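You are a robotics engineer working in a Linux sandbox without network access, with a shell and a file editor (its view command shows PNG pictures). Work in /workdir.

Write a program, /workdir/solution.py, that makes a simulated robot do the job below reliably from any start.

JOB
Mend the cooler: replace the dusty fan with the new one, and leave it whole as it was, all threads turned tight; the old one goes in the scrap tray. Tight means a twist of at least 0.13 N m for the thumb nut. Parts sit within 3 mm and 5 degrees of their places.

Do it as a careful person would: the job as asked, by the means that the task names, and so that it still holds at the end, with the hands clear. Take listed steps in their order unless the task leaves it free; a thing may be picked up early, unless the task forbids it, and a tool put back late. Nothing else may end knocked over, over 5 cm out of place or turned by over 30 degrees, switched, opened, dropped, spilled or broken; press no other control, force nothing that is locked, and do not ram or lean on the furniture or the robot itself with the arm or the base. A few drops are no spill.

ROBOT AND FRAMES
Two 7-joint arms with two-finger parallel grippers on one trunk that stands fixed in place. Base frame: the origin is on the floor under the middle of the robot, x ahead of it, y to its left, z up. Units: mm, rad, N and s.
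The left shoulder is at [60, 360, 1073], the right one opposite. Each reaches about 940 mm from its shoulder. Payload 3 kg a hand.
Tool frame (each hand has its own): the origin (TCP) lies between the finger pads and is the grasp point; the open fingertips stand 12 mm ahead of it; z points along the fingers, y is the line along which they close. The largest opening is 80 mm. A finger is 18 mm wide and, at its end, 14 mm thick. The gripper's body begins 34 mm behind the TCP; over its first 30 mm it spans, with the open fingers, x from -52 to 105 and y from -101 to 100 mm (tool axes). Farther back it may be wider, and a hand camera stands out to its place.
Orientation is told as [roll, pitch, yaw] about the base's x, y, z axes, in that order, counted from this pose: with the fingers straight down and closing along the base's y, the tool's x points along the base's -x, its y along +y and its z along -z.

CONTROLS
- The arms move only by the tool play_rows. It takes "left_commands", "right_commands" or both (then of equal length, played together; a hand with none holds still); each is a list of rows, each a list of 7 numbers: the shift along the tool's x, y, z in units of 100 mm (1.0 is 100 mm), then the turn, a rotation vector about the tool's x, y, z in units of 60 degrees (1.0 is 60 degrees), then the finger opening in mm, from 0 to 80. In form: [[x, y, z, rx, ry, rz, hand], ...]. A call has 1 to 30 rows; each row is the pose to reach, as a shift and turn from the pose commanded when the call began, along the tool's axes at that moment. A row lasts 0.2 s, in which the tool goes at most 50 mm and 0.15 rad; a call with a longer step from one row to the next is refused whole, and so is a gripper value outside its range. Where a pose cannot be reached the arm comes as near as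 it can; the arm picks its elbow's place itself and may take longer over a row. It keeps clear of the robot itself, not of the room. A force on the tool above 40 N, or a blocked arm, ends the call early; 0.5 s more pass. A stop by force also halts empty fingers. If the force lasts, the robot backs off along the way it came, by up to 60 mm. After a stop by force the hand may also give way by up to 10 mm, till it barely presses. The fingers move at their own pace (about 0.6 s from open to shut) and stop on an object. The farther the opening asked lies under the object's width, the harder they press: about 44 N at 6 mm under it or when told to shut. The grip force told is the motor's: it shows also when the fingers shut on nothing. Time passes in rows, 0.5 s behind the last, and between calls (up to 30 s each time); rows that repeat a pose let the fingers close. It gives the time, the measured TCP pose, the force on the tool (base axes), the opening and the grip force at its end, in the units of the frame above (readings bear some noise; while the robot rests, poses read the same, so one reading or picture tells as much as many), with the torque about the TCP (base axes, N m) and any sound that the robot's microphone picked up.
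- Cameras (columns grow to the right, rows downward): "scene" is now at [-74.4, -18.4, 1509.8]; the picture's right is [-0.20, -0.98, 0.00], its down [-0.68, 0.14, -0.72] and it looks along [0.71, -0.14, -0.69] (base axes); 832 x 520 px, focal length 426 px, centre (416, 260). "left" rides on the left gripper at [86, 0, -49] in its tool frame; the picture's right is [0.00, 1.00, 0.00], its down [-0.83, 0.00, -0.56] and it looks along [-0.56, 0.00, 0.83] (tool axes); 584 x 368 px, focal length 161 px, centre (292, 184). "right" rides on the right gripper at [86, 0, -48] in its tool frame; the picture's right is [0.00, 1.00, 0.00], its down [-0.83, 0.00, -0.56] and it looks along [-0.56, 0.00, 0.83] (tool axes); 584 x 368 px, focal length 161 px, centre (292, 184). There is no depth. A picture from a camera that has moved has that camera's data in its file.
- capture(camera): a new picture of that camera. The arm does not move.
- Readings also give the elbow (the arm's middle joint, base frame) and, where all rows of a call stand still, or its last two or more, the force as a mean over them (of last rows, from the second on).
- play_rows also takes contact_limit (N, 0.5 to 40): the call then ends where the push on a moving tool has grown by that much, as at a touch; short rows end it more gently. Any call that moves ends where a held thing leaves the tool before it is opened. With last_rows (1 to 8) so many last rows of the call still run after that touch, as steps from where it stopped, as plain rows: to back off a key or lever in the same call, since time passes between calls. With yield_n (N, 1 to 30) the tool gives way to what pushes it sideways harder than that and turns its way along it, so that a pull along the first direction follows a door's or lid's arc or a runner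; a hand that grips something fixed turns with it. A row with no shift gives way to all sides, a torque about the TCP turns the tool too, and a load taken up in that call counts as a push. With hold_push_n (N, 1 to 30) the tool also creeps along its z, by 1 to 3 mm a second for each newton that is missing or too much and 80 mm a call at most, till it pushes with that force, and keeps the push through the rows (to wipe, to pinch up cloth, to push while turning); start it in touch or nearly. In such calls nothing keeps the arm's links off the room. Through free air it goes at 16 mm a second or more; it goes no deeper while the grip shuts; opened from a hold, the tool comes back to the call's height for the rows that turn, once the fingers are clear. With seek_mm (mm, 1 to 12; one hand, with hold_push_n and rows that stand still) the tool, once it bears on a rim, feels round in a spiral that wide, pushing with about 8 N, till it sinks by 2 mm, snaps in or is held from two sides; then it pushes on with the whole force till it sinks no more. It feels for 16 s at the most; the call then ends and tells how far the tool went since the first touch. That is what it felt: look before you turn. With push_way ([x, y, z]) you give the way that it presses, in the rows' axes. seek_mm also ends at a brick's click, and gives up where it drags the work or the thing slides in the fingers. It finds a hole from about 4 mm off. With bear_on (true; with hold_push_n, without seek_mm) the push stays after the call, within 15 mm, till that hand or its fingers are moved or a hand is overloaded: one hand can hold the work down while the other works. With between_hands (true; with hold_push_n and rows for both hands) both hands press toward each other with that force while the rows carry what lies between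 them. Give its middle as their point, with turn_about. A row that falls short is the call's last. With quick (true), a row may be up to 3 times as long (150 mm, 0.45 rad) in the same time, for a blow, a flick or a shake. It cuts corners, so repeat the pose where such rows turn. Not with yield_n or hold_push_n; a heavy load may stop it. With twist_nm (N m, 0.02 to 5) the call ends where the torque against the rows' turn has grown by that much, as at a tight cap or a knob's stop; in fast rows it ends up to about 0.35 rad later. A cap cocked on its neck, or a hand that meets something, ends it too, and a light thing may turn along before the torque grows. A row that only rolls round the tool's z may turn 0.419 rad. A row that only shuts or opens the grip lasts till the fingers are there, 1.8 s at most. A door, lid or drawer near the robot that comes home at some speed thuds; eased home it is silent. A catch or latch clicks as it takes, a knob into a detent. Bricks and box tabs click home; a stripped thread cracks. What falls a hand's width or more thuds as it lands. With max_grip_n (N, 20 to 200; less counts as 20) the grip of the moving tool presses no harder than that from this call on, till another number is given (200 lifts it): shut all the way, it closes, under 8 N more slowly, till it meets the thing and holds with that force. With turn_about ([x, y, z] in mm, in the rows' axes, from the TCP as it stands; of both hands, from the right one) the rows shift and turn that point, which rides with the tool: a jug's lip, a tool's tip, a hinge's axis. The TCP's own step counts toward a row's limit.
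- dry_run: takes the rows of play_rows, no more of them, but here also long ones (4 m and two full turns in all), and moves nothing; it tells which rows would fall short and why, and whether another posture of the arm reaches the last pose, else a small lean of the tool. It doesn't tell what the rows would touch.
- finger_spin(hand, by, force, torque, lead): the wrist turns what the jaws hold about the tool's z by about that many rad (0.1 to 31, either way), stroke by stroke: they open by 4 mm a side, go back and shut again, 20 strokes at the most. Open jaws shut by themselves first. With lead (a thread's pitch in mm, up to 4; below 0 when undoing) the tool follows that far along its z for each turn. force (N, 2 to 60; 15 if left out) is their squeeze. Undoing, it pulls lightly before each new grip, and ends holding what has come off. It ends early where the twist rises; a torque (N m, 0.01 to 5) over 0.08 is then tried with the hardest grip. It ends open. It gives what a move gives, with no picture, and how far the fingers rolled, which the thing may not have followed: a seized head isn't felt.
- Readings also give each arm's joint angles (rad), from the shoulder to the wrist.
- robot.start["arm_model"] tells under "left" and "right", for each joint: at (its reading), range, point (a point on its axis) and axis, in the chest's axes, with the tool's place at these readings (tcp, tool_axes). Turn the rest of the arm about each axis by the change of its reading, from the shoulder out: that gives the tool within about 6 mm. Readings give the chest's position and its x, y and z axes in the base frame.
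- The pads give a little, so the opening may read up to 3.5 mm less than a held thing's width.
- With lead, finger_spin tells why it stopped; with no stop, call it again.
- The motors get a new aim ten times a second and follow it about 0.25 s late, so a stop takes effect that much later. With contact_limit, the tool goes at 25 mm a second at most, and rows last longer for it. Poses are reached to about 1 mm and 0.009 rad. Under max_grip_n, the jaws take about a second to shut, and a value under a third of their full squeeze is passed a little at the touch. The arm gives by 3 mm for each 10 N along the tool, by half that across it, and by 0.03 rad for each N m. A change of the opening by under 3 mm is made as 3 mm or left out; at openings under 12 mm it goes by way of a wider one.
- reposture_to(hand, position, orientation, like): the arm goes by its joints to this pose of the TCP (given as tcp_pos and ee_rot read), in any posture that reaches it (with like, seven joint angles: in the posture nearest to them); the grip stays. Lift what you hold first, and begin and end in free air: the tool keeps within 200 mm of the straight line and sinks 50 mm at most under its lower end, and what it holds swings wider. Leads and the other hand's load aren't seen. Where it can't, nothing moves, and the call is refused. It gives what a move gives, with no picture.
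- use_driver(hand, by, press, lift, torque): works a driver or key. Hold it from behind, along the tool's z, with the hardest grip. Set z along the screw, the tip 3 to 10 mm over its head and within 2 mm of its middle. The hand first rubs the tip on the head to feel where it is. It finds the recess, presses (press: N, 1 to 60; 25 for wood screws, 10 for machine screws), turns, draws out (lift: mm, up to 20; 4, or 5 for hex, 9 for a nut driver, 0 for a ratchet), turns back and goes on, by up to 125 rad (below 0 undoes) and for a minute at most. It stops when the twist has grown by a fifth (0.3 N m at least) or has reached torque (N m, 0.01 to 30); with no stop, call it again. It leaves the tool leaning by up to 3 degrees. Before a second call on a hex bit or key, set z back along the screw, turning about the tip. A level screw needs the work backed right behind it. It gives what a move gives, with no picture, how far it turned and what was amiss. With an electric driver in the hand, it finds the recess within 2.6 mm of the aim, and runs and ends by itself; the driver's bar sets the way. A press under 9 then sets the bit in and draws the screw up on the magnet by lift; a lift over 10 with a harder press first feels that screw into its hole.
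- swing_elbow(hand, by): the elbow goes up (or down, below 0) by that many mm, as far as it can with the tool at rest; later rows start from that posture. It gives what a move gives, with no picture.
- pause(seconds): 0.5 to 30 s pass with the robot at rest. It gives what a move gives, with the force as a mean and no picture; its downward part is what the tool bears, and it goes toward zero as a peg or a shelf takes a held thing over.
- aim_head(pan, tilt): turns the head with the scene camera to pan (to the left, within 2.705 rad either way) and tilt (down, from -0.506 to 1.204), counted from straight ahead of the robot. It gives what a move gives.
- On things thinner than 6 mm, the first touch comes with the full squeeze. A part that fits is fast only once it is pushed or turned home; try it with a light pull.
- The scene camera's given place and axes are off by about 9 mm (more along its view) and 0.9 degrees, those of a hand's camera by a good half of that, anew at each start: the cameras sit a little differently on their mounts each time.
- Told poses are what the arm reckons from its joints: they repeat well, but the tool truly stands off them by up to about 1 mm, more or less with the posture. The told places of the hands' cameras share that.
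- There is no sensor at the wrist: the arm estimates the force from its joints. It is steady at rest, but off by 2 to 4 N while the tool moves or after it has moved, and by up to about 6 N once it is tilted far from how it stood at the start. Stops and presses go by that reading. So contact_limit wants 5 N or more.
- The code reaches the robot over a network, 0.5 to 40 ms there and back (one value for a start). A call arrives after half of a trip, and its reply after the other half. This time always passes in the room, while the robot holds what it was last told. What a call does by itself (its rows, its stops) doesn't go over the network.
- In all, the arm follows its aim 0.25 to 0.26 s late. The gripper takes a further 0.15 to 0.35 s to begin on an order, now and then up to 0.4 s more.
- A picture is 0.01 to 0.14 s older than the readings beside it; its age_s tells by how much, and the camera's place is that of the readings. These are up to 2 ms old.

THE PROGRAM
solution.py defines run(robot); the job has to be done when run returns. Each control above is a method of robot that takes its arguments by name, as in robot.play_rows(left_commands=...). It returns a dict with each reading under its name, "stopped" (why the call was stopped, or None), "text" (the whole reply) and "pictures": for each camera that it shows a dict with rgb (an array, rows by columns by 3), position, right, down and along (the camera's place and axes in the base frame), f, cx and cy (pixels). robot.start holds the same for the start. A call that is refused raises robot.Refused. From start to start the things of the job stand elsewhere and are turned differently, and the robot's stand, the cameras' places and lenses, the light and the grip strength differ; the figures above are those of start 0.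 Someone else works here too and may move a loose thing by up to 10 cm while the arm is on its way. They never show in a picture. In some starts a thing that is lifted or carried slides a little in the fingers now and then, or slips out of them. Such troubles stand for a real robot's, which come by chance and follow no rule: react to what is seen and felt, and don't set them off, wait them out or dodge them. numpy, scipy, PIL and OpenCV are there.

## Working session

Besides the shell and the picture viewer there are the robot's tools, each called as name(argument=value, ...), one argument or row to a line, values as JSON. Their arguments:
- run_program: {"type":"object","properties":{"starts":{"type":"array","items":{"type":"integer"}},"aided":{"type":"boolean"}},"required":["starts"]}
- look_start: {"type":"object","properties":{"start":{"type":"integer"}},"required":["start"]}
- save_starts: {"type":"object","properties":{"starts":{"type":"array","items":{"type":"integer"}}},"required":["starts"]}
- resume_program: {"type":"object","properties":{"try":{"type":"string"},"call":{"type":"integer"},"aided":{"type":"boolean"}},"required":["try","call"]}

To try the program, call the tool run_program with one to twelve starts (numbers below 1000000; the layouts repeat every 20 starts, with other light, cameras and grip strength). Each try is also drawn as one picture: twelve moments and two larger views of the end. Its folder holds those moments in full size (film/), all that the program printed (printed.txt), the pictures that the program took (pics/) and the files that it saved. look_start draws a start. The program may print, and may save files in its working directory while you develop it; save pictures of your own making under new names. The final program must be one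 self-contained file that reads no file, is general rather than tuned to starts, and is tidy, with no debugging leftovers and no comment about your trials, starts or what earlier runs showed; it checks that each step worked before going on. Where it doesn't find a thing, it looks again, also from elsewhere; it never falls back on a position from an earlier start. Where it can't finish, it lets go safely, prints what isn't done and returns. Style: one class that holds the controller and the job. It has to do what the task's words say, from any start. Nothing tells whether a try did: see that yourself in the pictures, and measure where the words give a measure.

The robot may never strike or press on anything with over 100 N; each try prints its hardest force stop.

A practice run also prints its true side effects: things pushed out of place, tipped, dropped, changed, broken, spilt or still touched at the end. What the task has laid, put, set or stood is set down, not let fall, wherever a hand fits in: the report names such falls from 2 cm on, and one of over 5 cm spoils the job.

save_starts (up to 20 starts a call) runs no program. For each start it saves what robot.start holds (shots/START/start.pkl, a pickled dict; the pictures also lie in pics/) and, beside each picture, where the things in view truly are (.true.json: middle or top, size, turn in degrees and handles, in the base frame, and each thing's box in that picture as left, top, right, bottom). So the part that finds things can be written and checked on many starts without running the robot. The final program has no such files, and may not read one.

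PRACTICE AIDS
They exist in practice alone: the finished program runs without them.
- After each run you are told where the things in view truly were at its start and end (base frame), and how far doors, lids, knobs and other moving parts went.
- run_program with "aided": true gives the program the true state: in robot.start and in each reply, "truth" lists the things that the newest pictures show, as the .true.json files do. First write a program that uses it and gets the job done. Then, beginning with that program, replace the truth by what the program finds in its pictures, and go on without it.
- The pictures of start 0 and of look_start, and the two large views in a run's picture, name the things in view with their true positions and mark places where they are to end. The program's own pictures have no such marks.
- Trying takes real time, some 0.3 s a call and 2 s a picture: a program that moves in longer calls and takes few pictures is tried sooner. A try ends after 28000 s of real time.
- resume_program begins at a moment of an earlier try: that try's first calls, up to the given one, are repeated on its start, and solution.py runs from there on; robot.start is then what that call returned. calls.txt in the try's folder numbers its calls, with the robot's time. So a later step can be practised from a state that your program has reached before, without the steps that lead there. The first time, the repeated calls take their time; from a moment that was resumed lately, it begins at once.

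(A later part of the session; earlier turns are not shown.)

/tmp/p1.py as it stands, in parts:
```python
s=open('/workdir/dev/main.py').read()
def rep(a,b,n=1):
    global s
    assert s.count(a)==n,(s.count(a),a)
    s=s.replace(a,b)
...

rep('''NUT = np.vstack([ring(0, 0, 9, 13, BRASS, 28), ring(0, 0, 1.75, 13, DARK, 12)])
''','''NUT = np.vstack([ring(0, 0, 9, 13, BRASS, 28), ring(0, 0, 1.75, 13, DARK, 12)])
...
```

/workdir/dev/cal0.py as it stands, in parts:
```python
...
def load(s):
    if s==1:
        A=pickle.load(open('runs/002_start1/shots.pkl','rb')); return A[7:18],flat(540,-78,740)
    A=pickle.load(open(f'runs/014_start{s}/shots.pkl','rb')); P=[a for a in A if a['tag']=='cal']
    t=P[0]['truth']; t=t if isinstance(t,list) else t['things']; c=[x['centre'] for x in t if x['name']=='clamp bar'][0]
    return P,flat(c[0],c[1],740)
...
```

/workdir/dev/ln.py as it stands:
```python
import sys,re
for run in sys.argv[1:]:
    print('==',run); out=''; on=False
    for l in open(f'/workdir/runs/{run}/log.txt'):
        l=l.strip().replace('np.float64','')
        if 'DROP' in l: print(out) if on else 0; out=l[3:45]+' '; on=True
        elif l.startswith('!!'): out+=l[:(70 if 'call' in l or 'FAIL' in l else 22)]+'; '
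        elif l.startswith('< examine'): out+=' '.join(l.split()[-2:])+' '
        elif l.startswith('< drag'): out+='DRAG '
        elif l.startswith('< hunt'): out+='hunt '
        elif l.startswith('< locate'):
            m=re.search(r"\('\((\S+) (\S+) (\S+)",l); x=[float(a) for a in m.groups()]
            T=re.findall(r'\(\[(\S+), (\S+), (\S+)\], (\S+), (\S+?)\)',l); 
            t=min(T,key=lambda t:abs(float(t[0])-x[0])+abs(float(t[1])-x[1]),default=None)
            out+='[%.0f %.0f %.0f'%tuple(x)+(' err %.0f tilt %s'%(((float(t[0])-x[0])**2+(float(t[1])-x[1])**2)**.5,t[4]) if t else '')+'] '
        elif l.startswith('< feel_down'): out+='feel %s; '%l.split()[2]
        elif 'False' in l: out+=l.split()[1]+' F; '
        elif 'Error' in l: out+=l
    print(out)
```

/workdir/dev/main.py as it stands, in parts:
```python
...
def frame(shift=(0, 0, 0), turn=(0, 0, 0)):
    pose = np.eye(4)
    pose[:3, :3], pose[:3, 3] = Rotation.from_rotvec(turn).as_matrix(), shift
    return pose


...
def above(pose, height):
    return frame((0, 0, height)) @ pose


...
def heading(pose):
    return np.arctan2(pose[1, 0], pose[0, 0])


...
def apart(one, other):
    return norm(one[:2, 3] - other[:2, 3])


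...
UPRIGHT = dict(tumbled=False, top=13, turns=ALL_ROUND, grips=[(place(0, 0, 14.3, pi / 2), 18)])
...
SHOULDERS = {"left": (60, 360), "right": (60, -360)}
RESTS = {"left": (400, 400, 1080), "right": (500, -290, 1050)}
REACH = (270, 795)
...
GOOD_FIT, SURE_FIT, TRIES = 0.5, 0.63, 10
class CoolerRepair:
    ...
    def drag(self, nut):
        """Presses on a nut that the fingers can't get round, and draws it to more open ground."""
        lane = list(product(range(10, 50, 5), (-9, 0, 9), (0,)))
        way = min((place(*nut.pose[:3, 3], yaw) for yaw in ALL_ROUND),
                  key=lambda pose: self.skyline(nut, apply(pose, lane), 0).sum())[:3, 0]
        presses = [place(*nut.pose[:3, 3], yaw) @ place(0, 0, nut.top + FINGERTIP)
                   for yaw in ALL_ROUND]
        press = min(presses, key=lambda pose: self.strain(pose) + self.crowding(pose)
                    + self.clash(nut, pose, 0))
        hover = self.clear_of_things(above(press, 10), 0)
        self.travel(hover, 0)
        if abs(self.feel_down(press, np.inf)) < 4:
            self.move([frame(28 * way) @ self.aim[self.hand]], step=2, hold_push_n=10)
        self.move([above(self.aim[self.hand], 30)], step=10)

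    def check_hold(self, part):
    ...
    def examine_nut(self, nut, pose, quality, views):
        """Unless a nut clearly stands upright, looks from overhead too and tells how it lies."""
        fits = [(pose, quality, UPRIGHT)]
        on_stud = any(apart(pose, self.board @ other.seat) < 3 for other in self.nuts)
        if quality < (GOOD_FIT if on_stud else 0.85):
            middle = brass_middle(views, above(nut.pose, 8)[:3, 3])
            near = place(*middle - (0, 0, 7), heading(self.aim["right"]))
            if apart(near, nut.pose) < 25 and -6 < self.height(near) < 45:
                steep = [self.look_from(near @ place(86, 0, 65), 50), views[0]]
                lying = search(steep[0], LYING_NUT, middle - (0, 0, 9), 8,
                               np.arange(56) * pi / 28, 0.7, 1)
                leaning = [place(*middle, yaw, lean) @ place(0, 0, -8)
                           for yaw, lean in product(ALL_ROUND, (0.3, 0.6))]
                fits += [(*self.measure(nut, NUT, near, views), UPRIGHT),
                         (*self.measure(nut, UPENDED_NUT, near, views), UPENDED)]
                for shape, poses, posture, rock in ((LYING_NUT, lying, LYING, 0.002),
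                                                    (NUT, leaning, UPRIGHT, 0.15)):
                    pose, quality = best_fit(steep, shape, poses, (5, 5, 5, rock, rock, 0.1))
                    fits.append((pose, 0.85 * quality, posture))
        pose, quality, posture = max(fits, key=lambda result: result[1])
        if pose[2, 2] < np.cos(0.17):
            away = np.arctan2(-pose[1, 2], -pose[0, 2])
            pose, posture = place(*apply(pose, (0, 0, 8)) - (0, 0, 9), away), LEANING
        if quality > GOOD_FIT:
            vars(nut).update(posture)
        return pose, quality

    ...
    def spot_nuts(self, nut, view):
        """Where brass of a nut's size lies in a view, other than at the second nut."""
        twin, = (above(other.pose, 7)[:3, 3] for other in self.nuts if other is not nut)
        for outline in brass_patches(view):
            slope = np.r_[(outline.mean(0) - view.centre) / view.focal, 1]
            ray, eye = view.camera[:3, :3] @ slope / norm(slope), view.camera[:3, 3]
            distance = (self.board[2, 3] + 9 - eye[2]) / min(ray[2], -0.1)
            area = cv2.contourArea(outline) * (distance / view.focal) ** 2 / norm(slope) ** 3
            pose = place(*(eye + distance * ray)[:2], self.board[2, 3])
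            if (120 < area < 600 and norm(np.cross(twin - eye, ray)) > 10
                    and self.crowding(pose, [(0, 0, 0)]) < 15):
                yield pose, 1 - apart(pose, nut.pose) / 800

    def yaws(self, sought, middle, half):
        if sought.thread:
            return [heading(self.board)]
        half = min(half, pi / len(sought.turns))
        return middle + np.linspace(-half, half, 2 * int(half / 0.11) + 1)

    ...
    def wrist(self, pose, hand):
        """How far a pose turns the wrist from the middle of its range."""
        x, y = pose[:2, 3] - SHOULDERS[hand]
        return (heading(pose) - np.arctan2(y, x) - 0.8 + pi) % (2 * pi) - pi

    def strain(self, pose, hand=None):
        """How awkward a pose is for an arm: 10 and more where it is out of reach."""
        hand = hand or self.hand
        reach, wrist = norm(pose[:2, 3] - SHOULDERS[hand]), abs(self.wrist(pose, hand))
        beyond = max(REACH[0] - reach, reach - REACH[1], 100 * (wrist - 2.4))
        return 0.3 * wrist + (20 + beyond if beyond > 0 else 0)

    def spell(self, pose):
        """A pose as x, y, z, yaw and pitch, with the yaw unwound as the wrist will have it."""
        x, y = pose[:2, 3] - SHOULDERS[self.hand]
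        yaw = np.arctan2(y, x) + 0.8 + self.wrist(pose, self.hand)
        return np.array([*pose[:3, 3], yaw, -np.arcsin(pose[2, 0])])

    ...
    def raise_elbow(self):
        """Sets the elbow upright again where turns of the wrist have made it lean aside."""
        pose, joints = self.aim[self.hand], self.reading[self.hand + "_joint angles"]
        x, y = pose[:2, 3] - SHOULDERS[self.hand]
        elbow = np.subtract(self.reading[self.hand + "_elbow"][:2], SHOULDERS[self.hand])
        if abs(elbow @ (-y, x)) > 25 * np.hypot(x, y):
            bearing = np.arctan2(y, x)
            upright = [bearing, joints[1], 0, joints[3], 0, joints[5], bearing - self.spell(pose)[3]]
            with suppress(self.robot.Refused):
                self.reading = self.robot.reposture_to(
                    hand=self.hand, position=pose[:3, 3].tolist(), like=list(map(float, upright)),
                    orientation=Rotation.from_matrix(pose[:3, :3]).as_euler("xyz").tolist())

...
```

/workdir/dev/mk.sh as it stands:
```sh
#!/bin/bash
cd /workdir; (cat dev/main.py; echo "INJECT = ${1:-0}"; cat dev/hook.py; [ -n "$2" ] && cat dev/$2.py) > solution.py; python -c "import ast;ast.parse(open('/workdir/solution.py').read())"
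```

```bash
cd /workdir && python dev/ln.py 027_start13 027_start15 027_start9 | cut -c1-1300
```

```text
== 027_start13
DROP 0 (-19.2 94.4 49.4 | -0.0 50.2 101.1) 0.97 upended 1.00 upended [0 103 -1 err 2 tilt 180] feel 0.19; 0.74 lying [92 130 -0 err 1 tilt 90] feel -0.51; 0.97 up [90 147 -1 err 2 tilt 0] !! STANDS after 2; 0.97 up [90 146 -0 err 2 tilt 0] 
DROP 1 (-21.0 -43.0 63.0 | 0.0 0.0 5.7) 1.00 up [-22 -43 14 err 1 tilt 0] !! short 203 (-21.6 -4; !! short 204 (-21.6 -4; reach_for F; pick F; 1.00 up [-22 -43 14 err 1 tilt 0] reach_for F; feel -0.67; !! short 221 (-49.5 -4; DRAG pick F; 0.17 up hunt 0.97 up [-50 -42 14 err 2 tilt 0] feel -0.30; 0.95 up [-160 -40 0 err 1 tilt 0] !! STANDS after 3; 0.90 up [-160 -40 1 err 1 tilt 0] 
DROP 2 (10.3 91.4 40.5 | 0.0 51.5 149.8) 0.95 up 1.00 up [23 85 -0 err 1 tilt 0] !! STANDS after 0; 0.97 up [23 85 -0 err 1 tilt 0] 
DROP 3 (-47.2 9.8 63.4 | -0.0 52.2 153.4) 0.33 up hunt 0.90 up [0 -30 34 err 2 tilt 0] pick F; 0.88 up [0 -30 34 err 2 tilt 0] pick F; 0.93 up [0 -30 34 err 2 tilt 0] pick F; 0.90 up [0 -30 34 err 2 tilt 0] pick F; 0.88 up [0 -30 34 err 2 tilt 0] pick F; 0.97 up [0 -30 34 err 2 tilt 0] pick F; 0.93 up [0 -30 35 err 1 tilt 0] pick F; 0.88 up [0 -30 34 err 1 tilt 0] pick F; 0.88 up [-0 -30 34 err 2 tilt 0] pick F; 0.97 up [0 -30 34 err 2 tilt 0] pick F; !! NOT STANDING; 
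== 027_start15
DROP 0 (34.1 98.2 41.9 | -0.0 48.8 92.0) 0.00 up hunt 0.59 leaning [36 73 -0 err 1 tilt 150] reach_for F; pick F; 0.93 leaning [37 74 2 err 1 tilt 150] !! short 161 (36.9 73.; !! short 163 (38.9 74.; pick F; 1.00 leaning [38 77 1 err 1 tilt 159] !! call 177 stopped (left hand): the force on the tool passed its limi; !! call 178 stopped in row 2 (left hand): the force on the tool passed; feel -0.13; 0.90 upended [90 129 -0 err 1 tilt 180] feel 1.87; 0.80 lying [94 140 -1 err 2 tilt 90] feel -0.73; 0.90 up [89 157 -0 err 0 tilt 0] !! STANDS after 5; 0.90 up [89 157 -0 err 0 tilt 0] 
DROP 1 (-21.0 -43.0 63.0 | 0.0 0.0 5.7) 1.00 up [-21 -44 14 err 0 tilt 0] reach_for F; pick F; 0.97 up [-21 -44 15 err 0 tilt 0] reach_for F; feel -0.28; !! short 299 (-49.1 -4; !! short 300 (-45.5 -4; DRAG pick F; 0.23 up hunt 0.93 up [-48 -43 14 err 1 tilt 0] feel -0.25; 0.93 up [-160 -39 -0 err 1 tilt 0] !! STANDS after 3; 1.00 up [-160 -39 0 err 1 tilt 0] 
DROP 2 (-19.4 87.3 36.1 | -0.0 49.0 123.5) 0.90 up [-13 86 -0 err 0 tilt 0] !! STANDS after 0; 0.97 up [-13 86 -0 err 0 tilt 0] 
DROP 3 (4.6 -23.1 67.5 | 0.0 46.7 61.8) 0.23 up !! FAIL the left thumb nut is not in sight; 
== 027_start9
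DROP 0 (-42.1 116.7 43.4 | 0.0 50.8 95.8) 0.00 up hunt 0.97 upended [-35 91 -0 err 1 tilt 180] feel 0.84; 0.80 lying [-89 110 0 err 1 tilt 90] feel -1.86; 0.93 up [-90 118 -0 err 1 tilt 0] !! STANDS after 2; 0.93 up [-90 118 -0 err 1 tilt 0] 
DROP 1 (-21.0 -43.0 63.0 | 0.0 0.0 5.7) 1.00 up [-21 -44 14 err 0 tilt 0] reach_for F; pick F; 1.00 up [-21 -44 14 err 0 tilt 0] reach_for F; feel -0.70; !! short 214 (-49.0 -4; !! short 215 (-45.2 -4; DRAG pick F; 0.38 up hunt 0.97 up [-48 -43 14 err 1 tilt 0] feel -0.53; 0.95 up [-160 -30 -0 err 1 tilt 0] !! STANDS after 3; 0.95 up [-160 -30 -1 err 1 tilt 0] 
DROP 2 (-14.2 128.6 38.1 | 0.0 44.6 81.7) 0.95 up 0.93 up [-16 117 -0 err 1 tilt 0] !! STANDS after 0; 0.95 up [-16 117 -0 err 1 tilt 0] 
DROP 3 (-4.2 -32.5 66.0 | -0.0 44.4 101.0) 0.97 up [0 -30 34 err 1 tilt 0] pick F; 1.00 up [-0 -30 34 err 1 tilt 0] pick F; 1.00 up [-0 -30 34 err 1 tilt 0] pick F; 0.97 up [0 -30 34 err 0 tilt 0] pick F; 0.90 up [0 -30 34 err 1 tilt 0] pick F; 0.97 up [-0 -30 34 err 1 tilt 0] pick F; 1.00 up [-0 -30 34 err 1 tilt 0] pick F; 1.00 up [0 -30 34 err 1 tilt 0] pick F; 0.97 up [0 -30 34 err 1 tilt 0] pick F; 0.97 up [-0 -30 34 err 1 tilt 0] pick F; !! NOT STANDING; 
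```

```bash
cd /workdir && awk '/DROP 0/{on=1} /DROP 1/{on=0} on' runs/027_start15/log.txt | grep -vE "^ *fit" | cut -c1-250 | sed -n 8,60p;  awk '/DROP 3/{on=1} on' runs/027_start13/log.txt | cut -c1-200 | sed -n 1,60p
```

```text
   < examine_nut (36.2 72.6 -0.4 | 0.0 0.0 -106.2) 0.59 leaning
 < locate  ('(36.2 72.6 -0.4 | 0.0 0.0 -106.2)', [([36.9, 73.3, 9.6], 13.0, 150), ([-0.1, -29.7, 40.6], 0.0, 0)])
 > pick left thumb nut t=244
   > reach_for left thumb nut -0.00 t=244
     swing (-48, -281.9) -> (-2, -241.9) None tcp moved [-0.3 -0.1  0.1] dt 1.1
   < reach_for False ('right', '(35.7 72.8 42.2 | 0.0 0.2 163.5)')
 < pick False 
 > locate left thumb nut t=257
   > examine_nut left thumb nut (37.8 75.9 3.1 | -0.0 0.0 -0.0) 0.40 [2] t=262
   < examine_nut (36.8 73.9 1.9 | 0.0 0.0 -104.4) 0.93 leaning
 < locate  ('(36.8 73.9 1.9 | 0.0 0.0 -104.4)', [([36.9, 73.3, 9.6], 13.0, 150), ([-0.1, -29.7, 40.6], 0.0, 0)])
 > pick left thumb nut t=264
   > reach_for left thumb nut -0.00 t=264
   < reach_for True ('right', '(37.8 74.1 26.3 | 0.5 0.0 165.4)')
   !! short 161 (36.9 73.9 24.4 | 0.0 0.0 165.6) (38.9 74.5 29.1 | 0.1 0.3 165.4) [0.492, 0.654, 0.038, 1.986, -0.058, 0.499, -2.313]
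   !! short 163 (38.9 74.5 59.1 | 0.0 0.3 165.4) (37.3 73.8 54.5 | 0.1 0.3 165.4) [0.485, 0.593, 0.047, 2.011, -0.061, 0.538, -2.309]
 < pick False 
 > locate left thumb nut t=276
   > examine_nut left thumb nut (37.2 73.8 0.1 | -17.2 6.4 -2.4) 0.70 [2] t=281
   < examine_nut (38.5 76.8 1.2 | 0.0 0.0 -111.6) 1.00 leaning
 < locate  ('(38.5 76.8 1.2 | 0.0 0.0 -111.6)', [([37.9, 77.3, 8.6], 16.0, 159), ([-0.1, -29.7, 40.6], 0.0, 0)])
 > pick left thumb nut t=283
   > reach_for left thumb nut -0.00 t=283
     swing (30, 218.0) -> (61, 224.0) stopped (left hand): the force on the tool passed its limit at 40 N (the readings are from after the stop); the commanded pose is now the measured one tcp moved [-47.8 -10.4 -33.6] dt 1.4
     !! call 177 stopped (left hand): the force on the tool passed its limit at 40 N (the readings are from after the stop); the commanded pose is now the measured one
     !! call 178 stopped in row 2 (left hand): the force on the tool passed its limit at 43 N (the readings are from after the stop); the commanded pose is now the measured one
     swing (49, 245.9) -> (221, 385.0) None tcp moved [1.  0.2 1.8] dt 2.7
   < reach_for True ('left', '(38.6 77.4 17.7 | 0.0 0.0 -111.5)')
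 < pick True 
 > lay_aside left thumb nut t=311
   > free_spot left thumb nut [0] t=311
   < free_spot (89.9 130.0 0.0 | 0.0 0.0 90.0) 
   > set_down left thumb nut (89.9 130.0 0.0 | 0.0 0.0 90.0) t=311
     > feel_down (89.9 135.7 16.0 | 0.0 45.0 90.0) 8 t=317
     < feel_down -0.13 ('(90.4 136.4 15.9 | 0.3 44.5 90.2)', [1.8, -0.3, -0.8], 16.7)
   < set_down True 
 > locate left thumb nut t=323
   swing (253, 604.1) -> (3, 347.9) None tcp moved [ 0.1  1.4 -2.7] dt 5.1
   swing (-26, -213.9) -> (-7, -199.1) None tcp moved [-0.3 -0.4  0.3] dt 1.1
   > examine_nut left thumb nut (89.8 128.6 -2.8 | -0.0 0.0 89.9) 0.70 [2] t=341
   < examine_nut (89.8 128.6 -0.1 | -0.1 0.0 -0.0) 0.90 upended
 < locate  ('(89.8 128.6 -0.1 | -0.1 0.0 -0.0)', [([89.9, 129.3, 5.6], 214.0, 180), ([-0.1, -29.7, 40.6], 0.0, 0)])
 > pick left thumb nut t=344
   > reach_for left thumb nut -0.00 t=344
     swing (-80, -290.9) -> (-80, -290.9) None tcp moved [-0.4  0.5 -0.3] dt 0.8
   < reach_for True ('right', '(89.9 124.9 15.6 | -0.3 -25.5 90.2)')
 < pick True 
 > lay_aside left thumb nut t=356
   > free_spot left thumb nut [0] t=356
   < free_spot (89.9 140.0 0.0 | 0.0 0.0 90.0) 
   > set_down left thumb nut (89.9 140.0 0.0 | 0.0 0.0 90.0) t=356
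     > feel_down (89.9 145.7 16.0 | 0.0 45.0 90.0) 8 t=359
     < feel_down 1.87 ('(90.1 145.7 17.9 | 0.1 45.0 90.0)', [-0.8, -0.4, 0.8], 16.6)
 !! DROP 3 (-47.2 9.8 63.4 | -0.0 52.2 153.4)
 > locate left thumb nut t=459
   fit [61, 62] (-49.7 9.3 16.3 | -0.0 0.0 -0.1) q 0.10 
   fit [61, 62] (-36.1 9.2 9.1 | -0.0 -0.0 0.0) q 0.33 
   fit [61, 62] (-31.2 15.2 -0.2 | 16.1 -10.0 -2.0) q 0.38 
   fit [61, 62] (-31.8 9.8 -5.0 | -12.6 0.9 0.4) q 0.25 
   fit [61, 62] (-31.0 14.8 -0.1 | 14.8 -11.2 -1.6) q 0.38 
   fit [61, 62] (-34.5 4.5 11.1 | -20.0 -10.1 2.9) q 0.42 
   fit [61, 62] (-34.0 4.7 10.9 | -19.2 -11.5 1.5) q 0.35 
   fit [61, 62] (-36.0 13.4 -4.5 | 2.8 11.7 0.0) q 0.30 
   > examine_nut left thumb nut (-36.1 9.2 9.1 | -0.0 -0.0 0.0) 0.33 [2] t=466
   < examine_nut (-36.1 9.2 9.1 | -0.0 -0.0 0.0) 0.33 up
   > hunt left thumb nut view [0] t=466
   < hunt  ('(-2.6 -32.5 0.0 | 0.0 0.0 -0.1)', [([-10.6, -33.8, 21.9], 238.0, 90), ([1.4, -30.8, 39.9], 0.0, 0)])
   fit [65, 66] (-2.3 -35.5 6.2 | -0.0 -0.0 -0.1) q 0.20 
   fit [65, 66] (-11.8 -28.2 3.5 | 0.0 0.0 0.0) q 0.28 
   fit [65, 66] (-10.0 -26.1 -3.0 | -5.7 -11.1 2.2) q 0.23 
   fit [65, 66] (-17.1 -32.4 15.2 | 1.0 34.0 2.2) q 0.33 
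   fit [65, 66] (-14.0 -27.1 7.8 | 16.1 9.8 0.5) q 0.20 
   fit [65, 66] (-13.5 -27.0 7.8 | 16.5 8.0 0.9) q 0.23 
   fit [65, 66] (-12.8 -26.0 8.0 | 21.1 4.5 1.5) q 0.28 
   fit [65, 66] (-12.9 -26.3 8.0 | 19.9 5.2 1.7) q 0.25 
   > examine_nut left thumb nut (-11.8 -28.2 3.5 | 0.0 0.0 0.0) 0.28 [2] t=481
     fit [65, 66] (-8.7 -23.6 8.4 | 0.0 0.0 89.9) q 0.25 
     fit [65, 66] (-1.4 -13.9 3.4 | 0.0 0.0 0.0) q 0.15 
     fit [65, 66] (-0.1 -18.2 23.6 | 25.0 3.7 -1.8) q 0.30 
     fit [65, 66] (-0.1 -18.5 23.7 | 24.3 5.5 -3.6) q 0.33 
     fit [65, 66] (0.4 -18.1 23.9 | 26.8 1.2 -1.2) q 0.38 
     fit [65, 66] (-3.5 -13.2 7.7 | 20.5 0.7 3.8) q 0.23 
     fit [65, 66] (0.0 -29.6 34.1 | 0.9 0.5 -0.5) q 0.90 
     fit [65, 66] (0.6 -18.0 23.7 | 26.5 -0.6 -0.4) q 0.33 
     fit [65, 66] (-9.3 -23.6 10.7 | -0.0 -0.0 89.9) q 0.17 upended
     fit [65, 66] (-1.6 -14.4 3.9 | 0.0 -0.0 -0.0) q 0.17 upended
     fit [65, 66] (2.4 -19.9 24.4 | 20.2 -7.3 -3.4) q 0.42 upended
     fit [65, 66] (2.3 -19.9 24.5 | 20.2 -7.2 -3.5) q 0.45 upended
     fit [65, 66] (-0.9 -15.2 5.8 | 6.5 -5.0 0.1) q 0.17 upended
     fit [65, 66] (1.6 -19.9 24.4 | 20.0 -4.3 -3.2) q 0.42 upended
     fit [65, 66] (2.0 -19.9 24.5 | 20.1 -6.1 -3.3) q 0.45 upended
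     fit [65, 66] (-3.0 -8.6 4.7 | 23.5 6.4 3.4) q 0.25 upended
     fit [67, 65] (-1.1 -20.1 14.2 | -0.0 0.0 -0.3) q 0.17 lying
     fit [67, 65] (-10.3 -26.9 11.8 | -28.1 29.7 -5.5) q 0.10 
     fit [67, 65] (-12.2 -26.6 13.5 | -23.4 39.4 -0.0) q 0.07 
     fit [67, 65] (-10.6 -27.1 11.9 | 2.0 41.6 44.9) q 0.07 
     fit [67, 65] (-10.8 -27.0 12.2 | 3.4 42.0 45.5) q 0.07 
     fit [67, 65] (-11.1 -26.0 10.5 | 29.5 27.0 92.3) q 0.03 
     fit [67, 65] (-12.2 -18.7 -3.0 | 17.4 19.2 88.7) q 0.25 
     fit [67, 65] (-9.4 -20.6 -1.1 | 10.3 14.7 134.8) q 0.15 
     fit [67, 65] (-5.8 -21.3 3.1 | -2.1 31.0 135.1) q 0.12 
     fit [67, 65] (-9.0 -16.5 -1.6 | -8.4 4.6 -179.2) q 0.12 
     fit [67, 65] (-6.8 -19.8 1.1 | 4.5 20.0 179.8) q 0.12 
     fit [67, 65] (-7.1 -19.8 5.7 | -2.4 14.8 -135.0) q 0.12 
     fit [67, 65] (-4.5 -24.1 13.6 | 7.8 20.3 -135.8) q 0.17 
     fit [67, 65] (-6.8 -23.2 9.7 | 5.7 14.3 -90.4) q 0.10 
     fit [67, 65] (-9.8 -20.9 11.1 | -4.6 28.7 -89.6) q 0.20 
     fit [67, 65] (-7.6 -25.0 4.3 | -14.1 -1.4 -42.6) q 0.17 
     fit [67, 65] (-10.0 -19.8 1.7 | -1.5 32.5 -45.2) q 0.12 
   < examine_nut (0.0 -29.6 34.1 | 0.9 0.5 -0.5) 0.90 up
 < locate  ('(0.0 -29.6 34.1 | 0.9 0.5 -0.5)', [([-10.6, -33.8, 21.9], 238.0, 90), ([1.4, -30.8, 39.9], 0.0, 0)])
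 > pick left thumb nut t=484
   > reach_for left thumb nut -0.00 t=484
```

```bash
cd /workdir && ls shots | head -3; python - <<'EOF'
import pickle,glob
p=sorted(glob.glob('/workdir/shots/*/start.pkl'))[0]
s=pickle.load(open(p,'rb'))
for h in ('left','right'):
    m=s['arm_model'][h]
    print(h,s[h+'_tcp_pos'],s[h+'_joint angles'])
    print(m if not isinstance(m,dict) else '\n'.join(f'{k}: {v}' for k,v in m.items()))
EOF
grep -l "'left'" runs/*/log.txt; grep -h -B3 "'left'" runs/0[12]*/log.txt | grep -E "swing|left'" | cut -c1-150 | head -30
```

```text
0
1
10
left [583.3, 119.8, 1041.0] [0.351, 0.112, 0.082, 2.007, -0.01, 1.023, 0.438]
at: [0.35011, 0.1124, 0.0829, 2.00748, -0.011, 1.02276, 0.43843]
range: [[-2.86234, 2.86234], [-1.72788, 1.72788], [-2.86234, 2.86234], [0.10472, 3.03687], [-2.86234, 2.86234], [-0.57596, 3.12414], [-3.64774, 2.07694]]
point: [[60.0, 360.0, 0.0], [60.0, 360.0, 0.0], [93.3, 347.8, 314.0], [167.7, 313.4, 304.8], [503.7, 157.0, 174.9], [503.7, 157.0, 174.9], [583.4, 119.7, 67.9]]
axis: [[0.0, 0.0, -1.0], [0.343, 0.9393, 0.0], [-0.1053, 0.0385, -0.9937], [0.4191, 0.9079, -0.0093], [-0.7727, 0.362, 0.5215], [0.4243, 0.9055, 0.0001], [0.0004, -0.0003, 1.0]]
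slides: [False, False, False, False, False, False, False]
tcp: [583.3, 119.7, -32.1]
tool_axes: [[-1.0, -0.0002, 0.0004], [-0.0002, 1.0, 0.0003], [-0.0004, 0.0003, -1.0]]
right [525.2, -267.5, 1017.0] [0.108, -0.152, 0.086, 2.393, 0.016, 0.901, 0.183]
at: [0.10908, -0.15149, 0.08552, 2.39232, 0.01641, 0.90024, 0.18326]
range: [[-2.86234, 2.86234], [-1.72788, 1.72788], [-2.86234, 2.86234], [0.10472, 3.03687], [-2.86234, 2.86234], [-0.57596, 3.12414], [-3.64774, 2.07694]]
point: [[60.0, -360.0, 0.0], [60.0, -360.0, 0.0], [12.6, -365.2, 312.4], [92.6, -349.3, 324.8], [438.6, -283.8, 150.8], [438.6, -283.8, 150.8], [525.1, -267.8, 43.9]]
axis: [[0.0, 0.0, 1.0], [-0.1088, 0.9941, 0.0], [-0.1501, -0.0164, 0.9885], [-0.1924, 0.9812, -0.0129], [0.7704, 0.1429, -0.6213], [-0.1823, 0.9832, 0.0], [0.0001, 0.0001, -1.0]]
slides: [False, False, False, False, False, False, False]
tcp: [525.1, -267.8, -56.1]
tool_axes: [[-1.0, 0.0, -0.0001], [0.0, 1.0, 0.0001], [0.0001, 0.0001, -1.0]]
runs/017_start3/log.txt
runs/017_start8/log.txt
runs/025_start13/log.txt
runs/027_start15/log.txt
       swing {'hand': 'right', 'by': 200} (-59, -424.0) -> (-16, -382.0) None tcp moved [-0.3  0.5  0.2] dt 1.3
     < reach_for False ('left', '(-109.2 -94.4 47.5 | 0.0 -0.4 -89.8)')
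     swing {'hand': 'left', 'by': 200} (33, 179.0) -> (32, 177.9) None tcp moved [ 0.2 -0.3  0.2] dt 0.9
       swing {'hand': 'right', 'by': 200} (-61, -425.8) -> (-17, -383.1) None tcp moved [ 0.   0.5 -0.1] dt 1.3
     < reach_for False ('left', '(-109.0 -94.5 47.3 | 0.1 0.1 -89.8)')
     swing {'hand': 'left', 'by': 200} (36, 180.0) -> (36, 179.7) None tcp moved [-0.2 -0.2 -0.4] dt 0.9
       swing {'hand': 'left', 'by': 200} (50, 410.1) -> (50, 410.1) None tcp moved [ 0.   0.2 -0.1] dt 0.8
     < reach_for True ('left', '(4.4 210.4 14.4 | -0.4 0.5 -6.5)')
     swing (71, -290.1) -> (1, -360.1) None tcp moved [-2.   0.5 -0.1] dt 2.0
   < reach_for True ('left', '(3.8 483.8 18.0 | -0.0 -0.1 89.8)')
     swing (49, 245.9) -> (221, 385.0) None tcp moved [1.  0.2 1.8] dt 2.7
   < reach_for True ('left', '(38.6 77.4 17.7 | 0.0 0.0 -111.5)')
```

```bash
cd /workdir && cat > /tmp/p3.py <<'EOF'
exec(open('/tmp/p1.py').read().split("rep('''NUT =")[0])
rep('''RESTS = {''','''MIRROR = {"left": -1, "right": 1}
WRIST_MIDDLE, WRIST_RANGE = 0.8, 2.4
RESTS = {''')
rep('''        return (heading(pose) - np.arctan2(y, x) - 0.8 + pi) % (2 * pi) - pi
''','''        middle = np.arctan2(y, x) + MIRROR[hand] * WRIST_MIDDLE
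        return (heading(pose) - middle + pi) % (2 * pi) - pi
''')
rep('100 * (wrist - 2.4))','100 * (wrist - WRIST_RANGE))')
rep('''        yaw = np.arctan2(y, x) + 0.8 + self.wrist(pose, self.hand)
''','''        yaw = np.arctan2(y, x) + MIRROR[self.hand] * WRIST_MIDDLE + self.wrist(pose, self.hand)
''')
rep('''            bearing = np.arctan2(y, x)
            upright = [bearing, joints[1], 0, joints[3], 0, joints[5], bearing - self.spell(pose)[3]]
''','''            bearing, yaw = MIRROR[self.hand] * np.array([np.arctan2(y, x), self.spell(pose)[3]])
            upright = [bearing, joints[1], 0, joints[3], 0, joints[5], bearing - yaw]
''')
rep('''        fits = [(pose, quality, UPRIGHT)]
        on_stud = any(apart(pose, self.board @ other.seat) < 3 for other in self.nuts)
        if quality < (GOOD_FIT if on_stud else 0.85):
''','''        fits, twin = [(pose, quality, UPRIGHT)], self.twin(nut).pose
        on_stud = apart(pose, self.board @ nut.seat) < 3
        if quality < (GOOD_FIT if on_stud else 0.85) or apart(pose, twin) < 8:
''')
rep('''        pose, quality, posture = max(fits, key=lambda result: result[1])
''','''        pose, quality, posture = max((result for result in fits if apart(result[0], twin) >= 8),
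                                     key=lambda result: result[1], default=(pose, 0, UPRIGHT))
''')
rep('''        twin, = (above(other.pose, 7)[:3, 3] for other in self.nuts if other is not nut)
''','''        twin = above(self.twin(nut).pose, 7)[:3, 3]
''')
rep('''    def yaws(self, sought''','''    def twin(self, nut):
        return next(other for other in self.nuts if other is not nut)

    def yaws(self, sought''')
rep('''step=2, hold_push_n=10)
''','''step=2, hold_push_n=10)
            nut.pose = frame(28 * way) @ nut.pose
''')
open('/workdir/dev/main.py','w').write(s)
EOF
python /tmp/p3.py && dev/mk.sh 0 && awk 'length>100{print FILENAME": "FNR": "length}' dev/main.py
```

```text
dev/main.py: 153: 102
dev/main.py: 169: 102
dev/main.py: 317: 101
dev/main.py: 497: 103
dev/main.py: 771: 102
```

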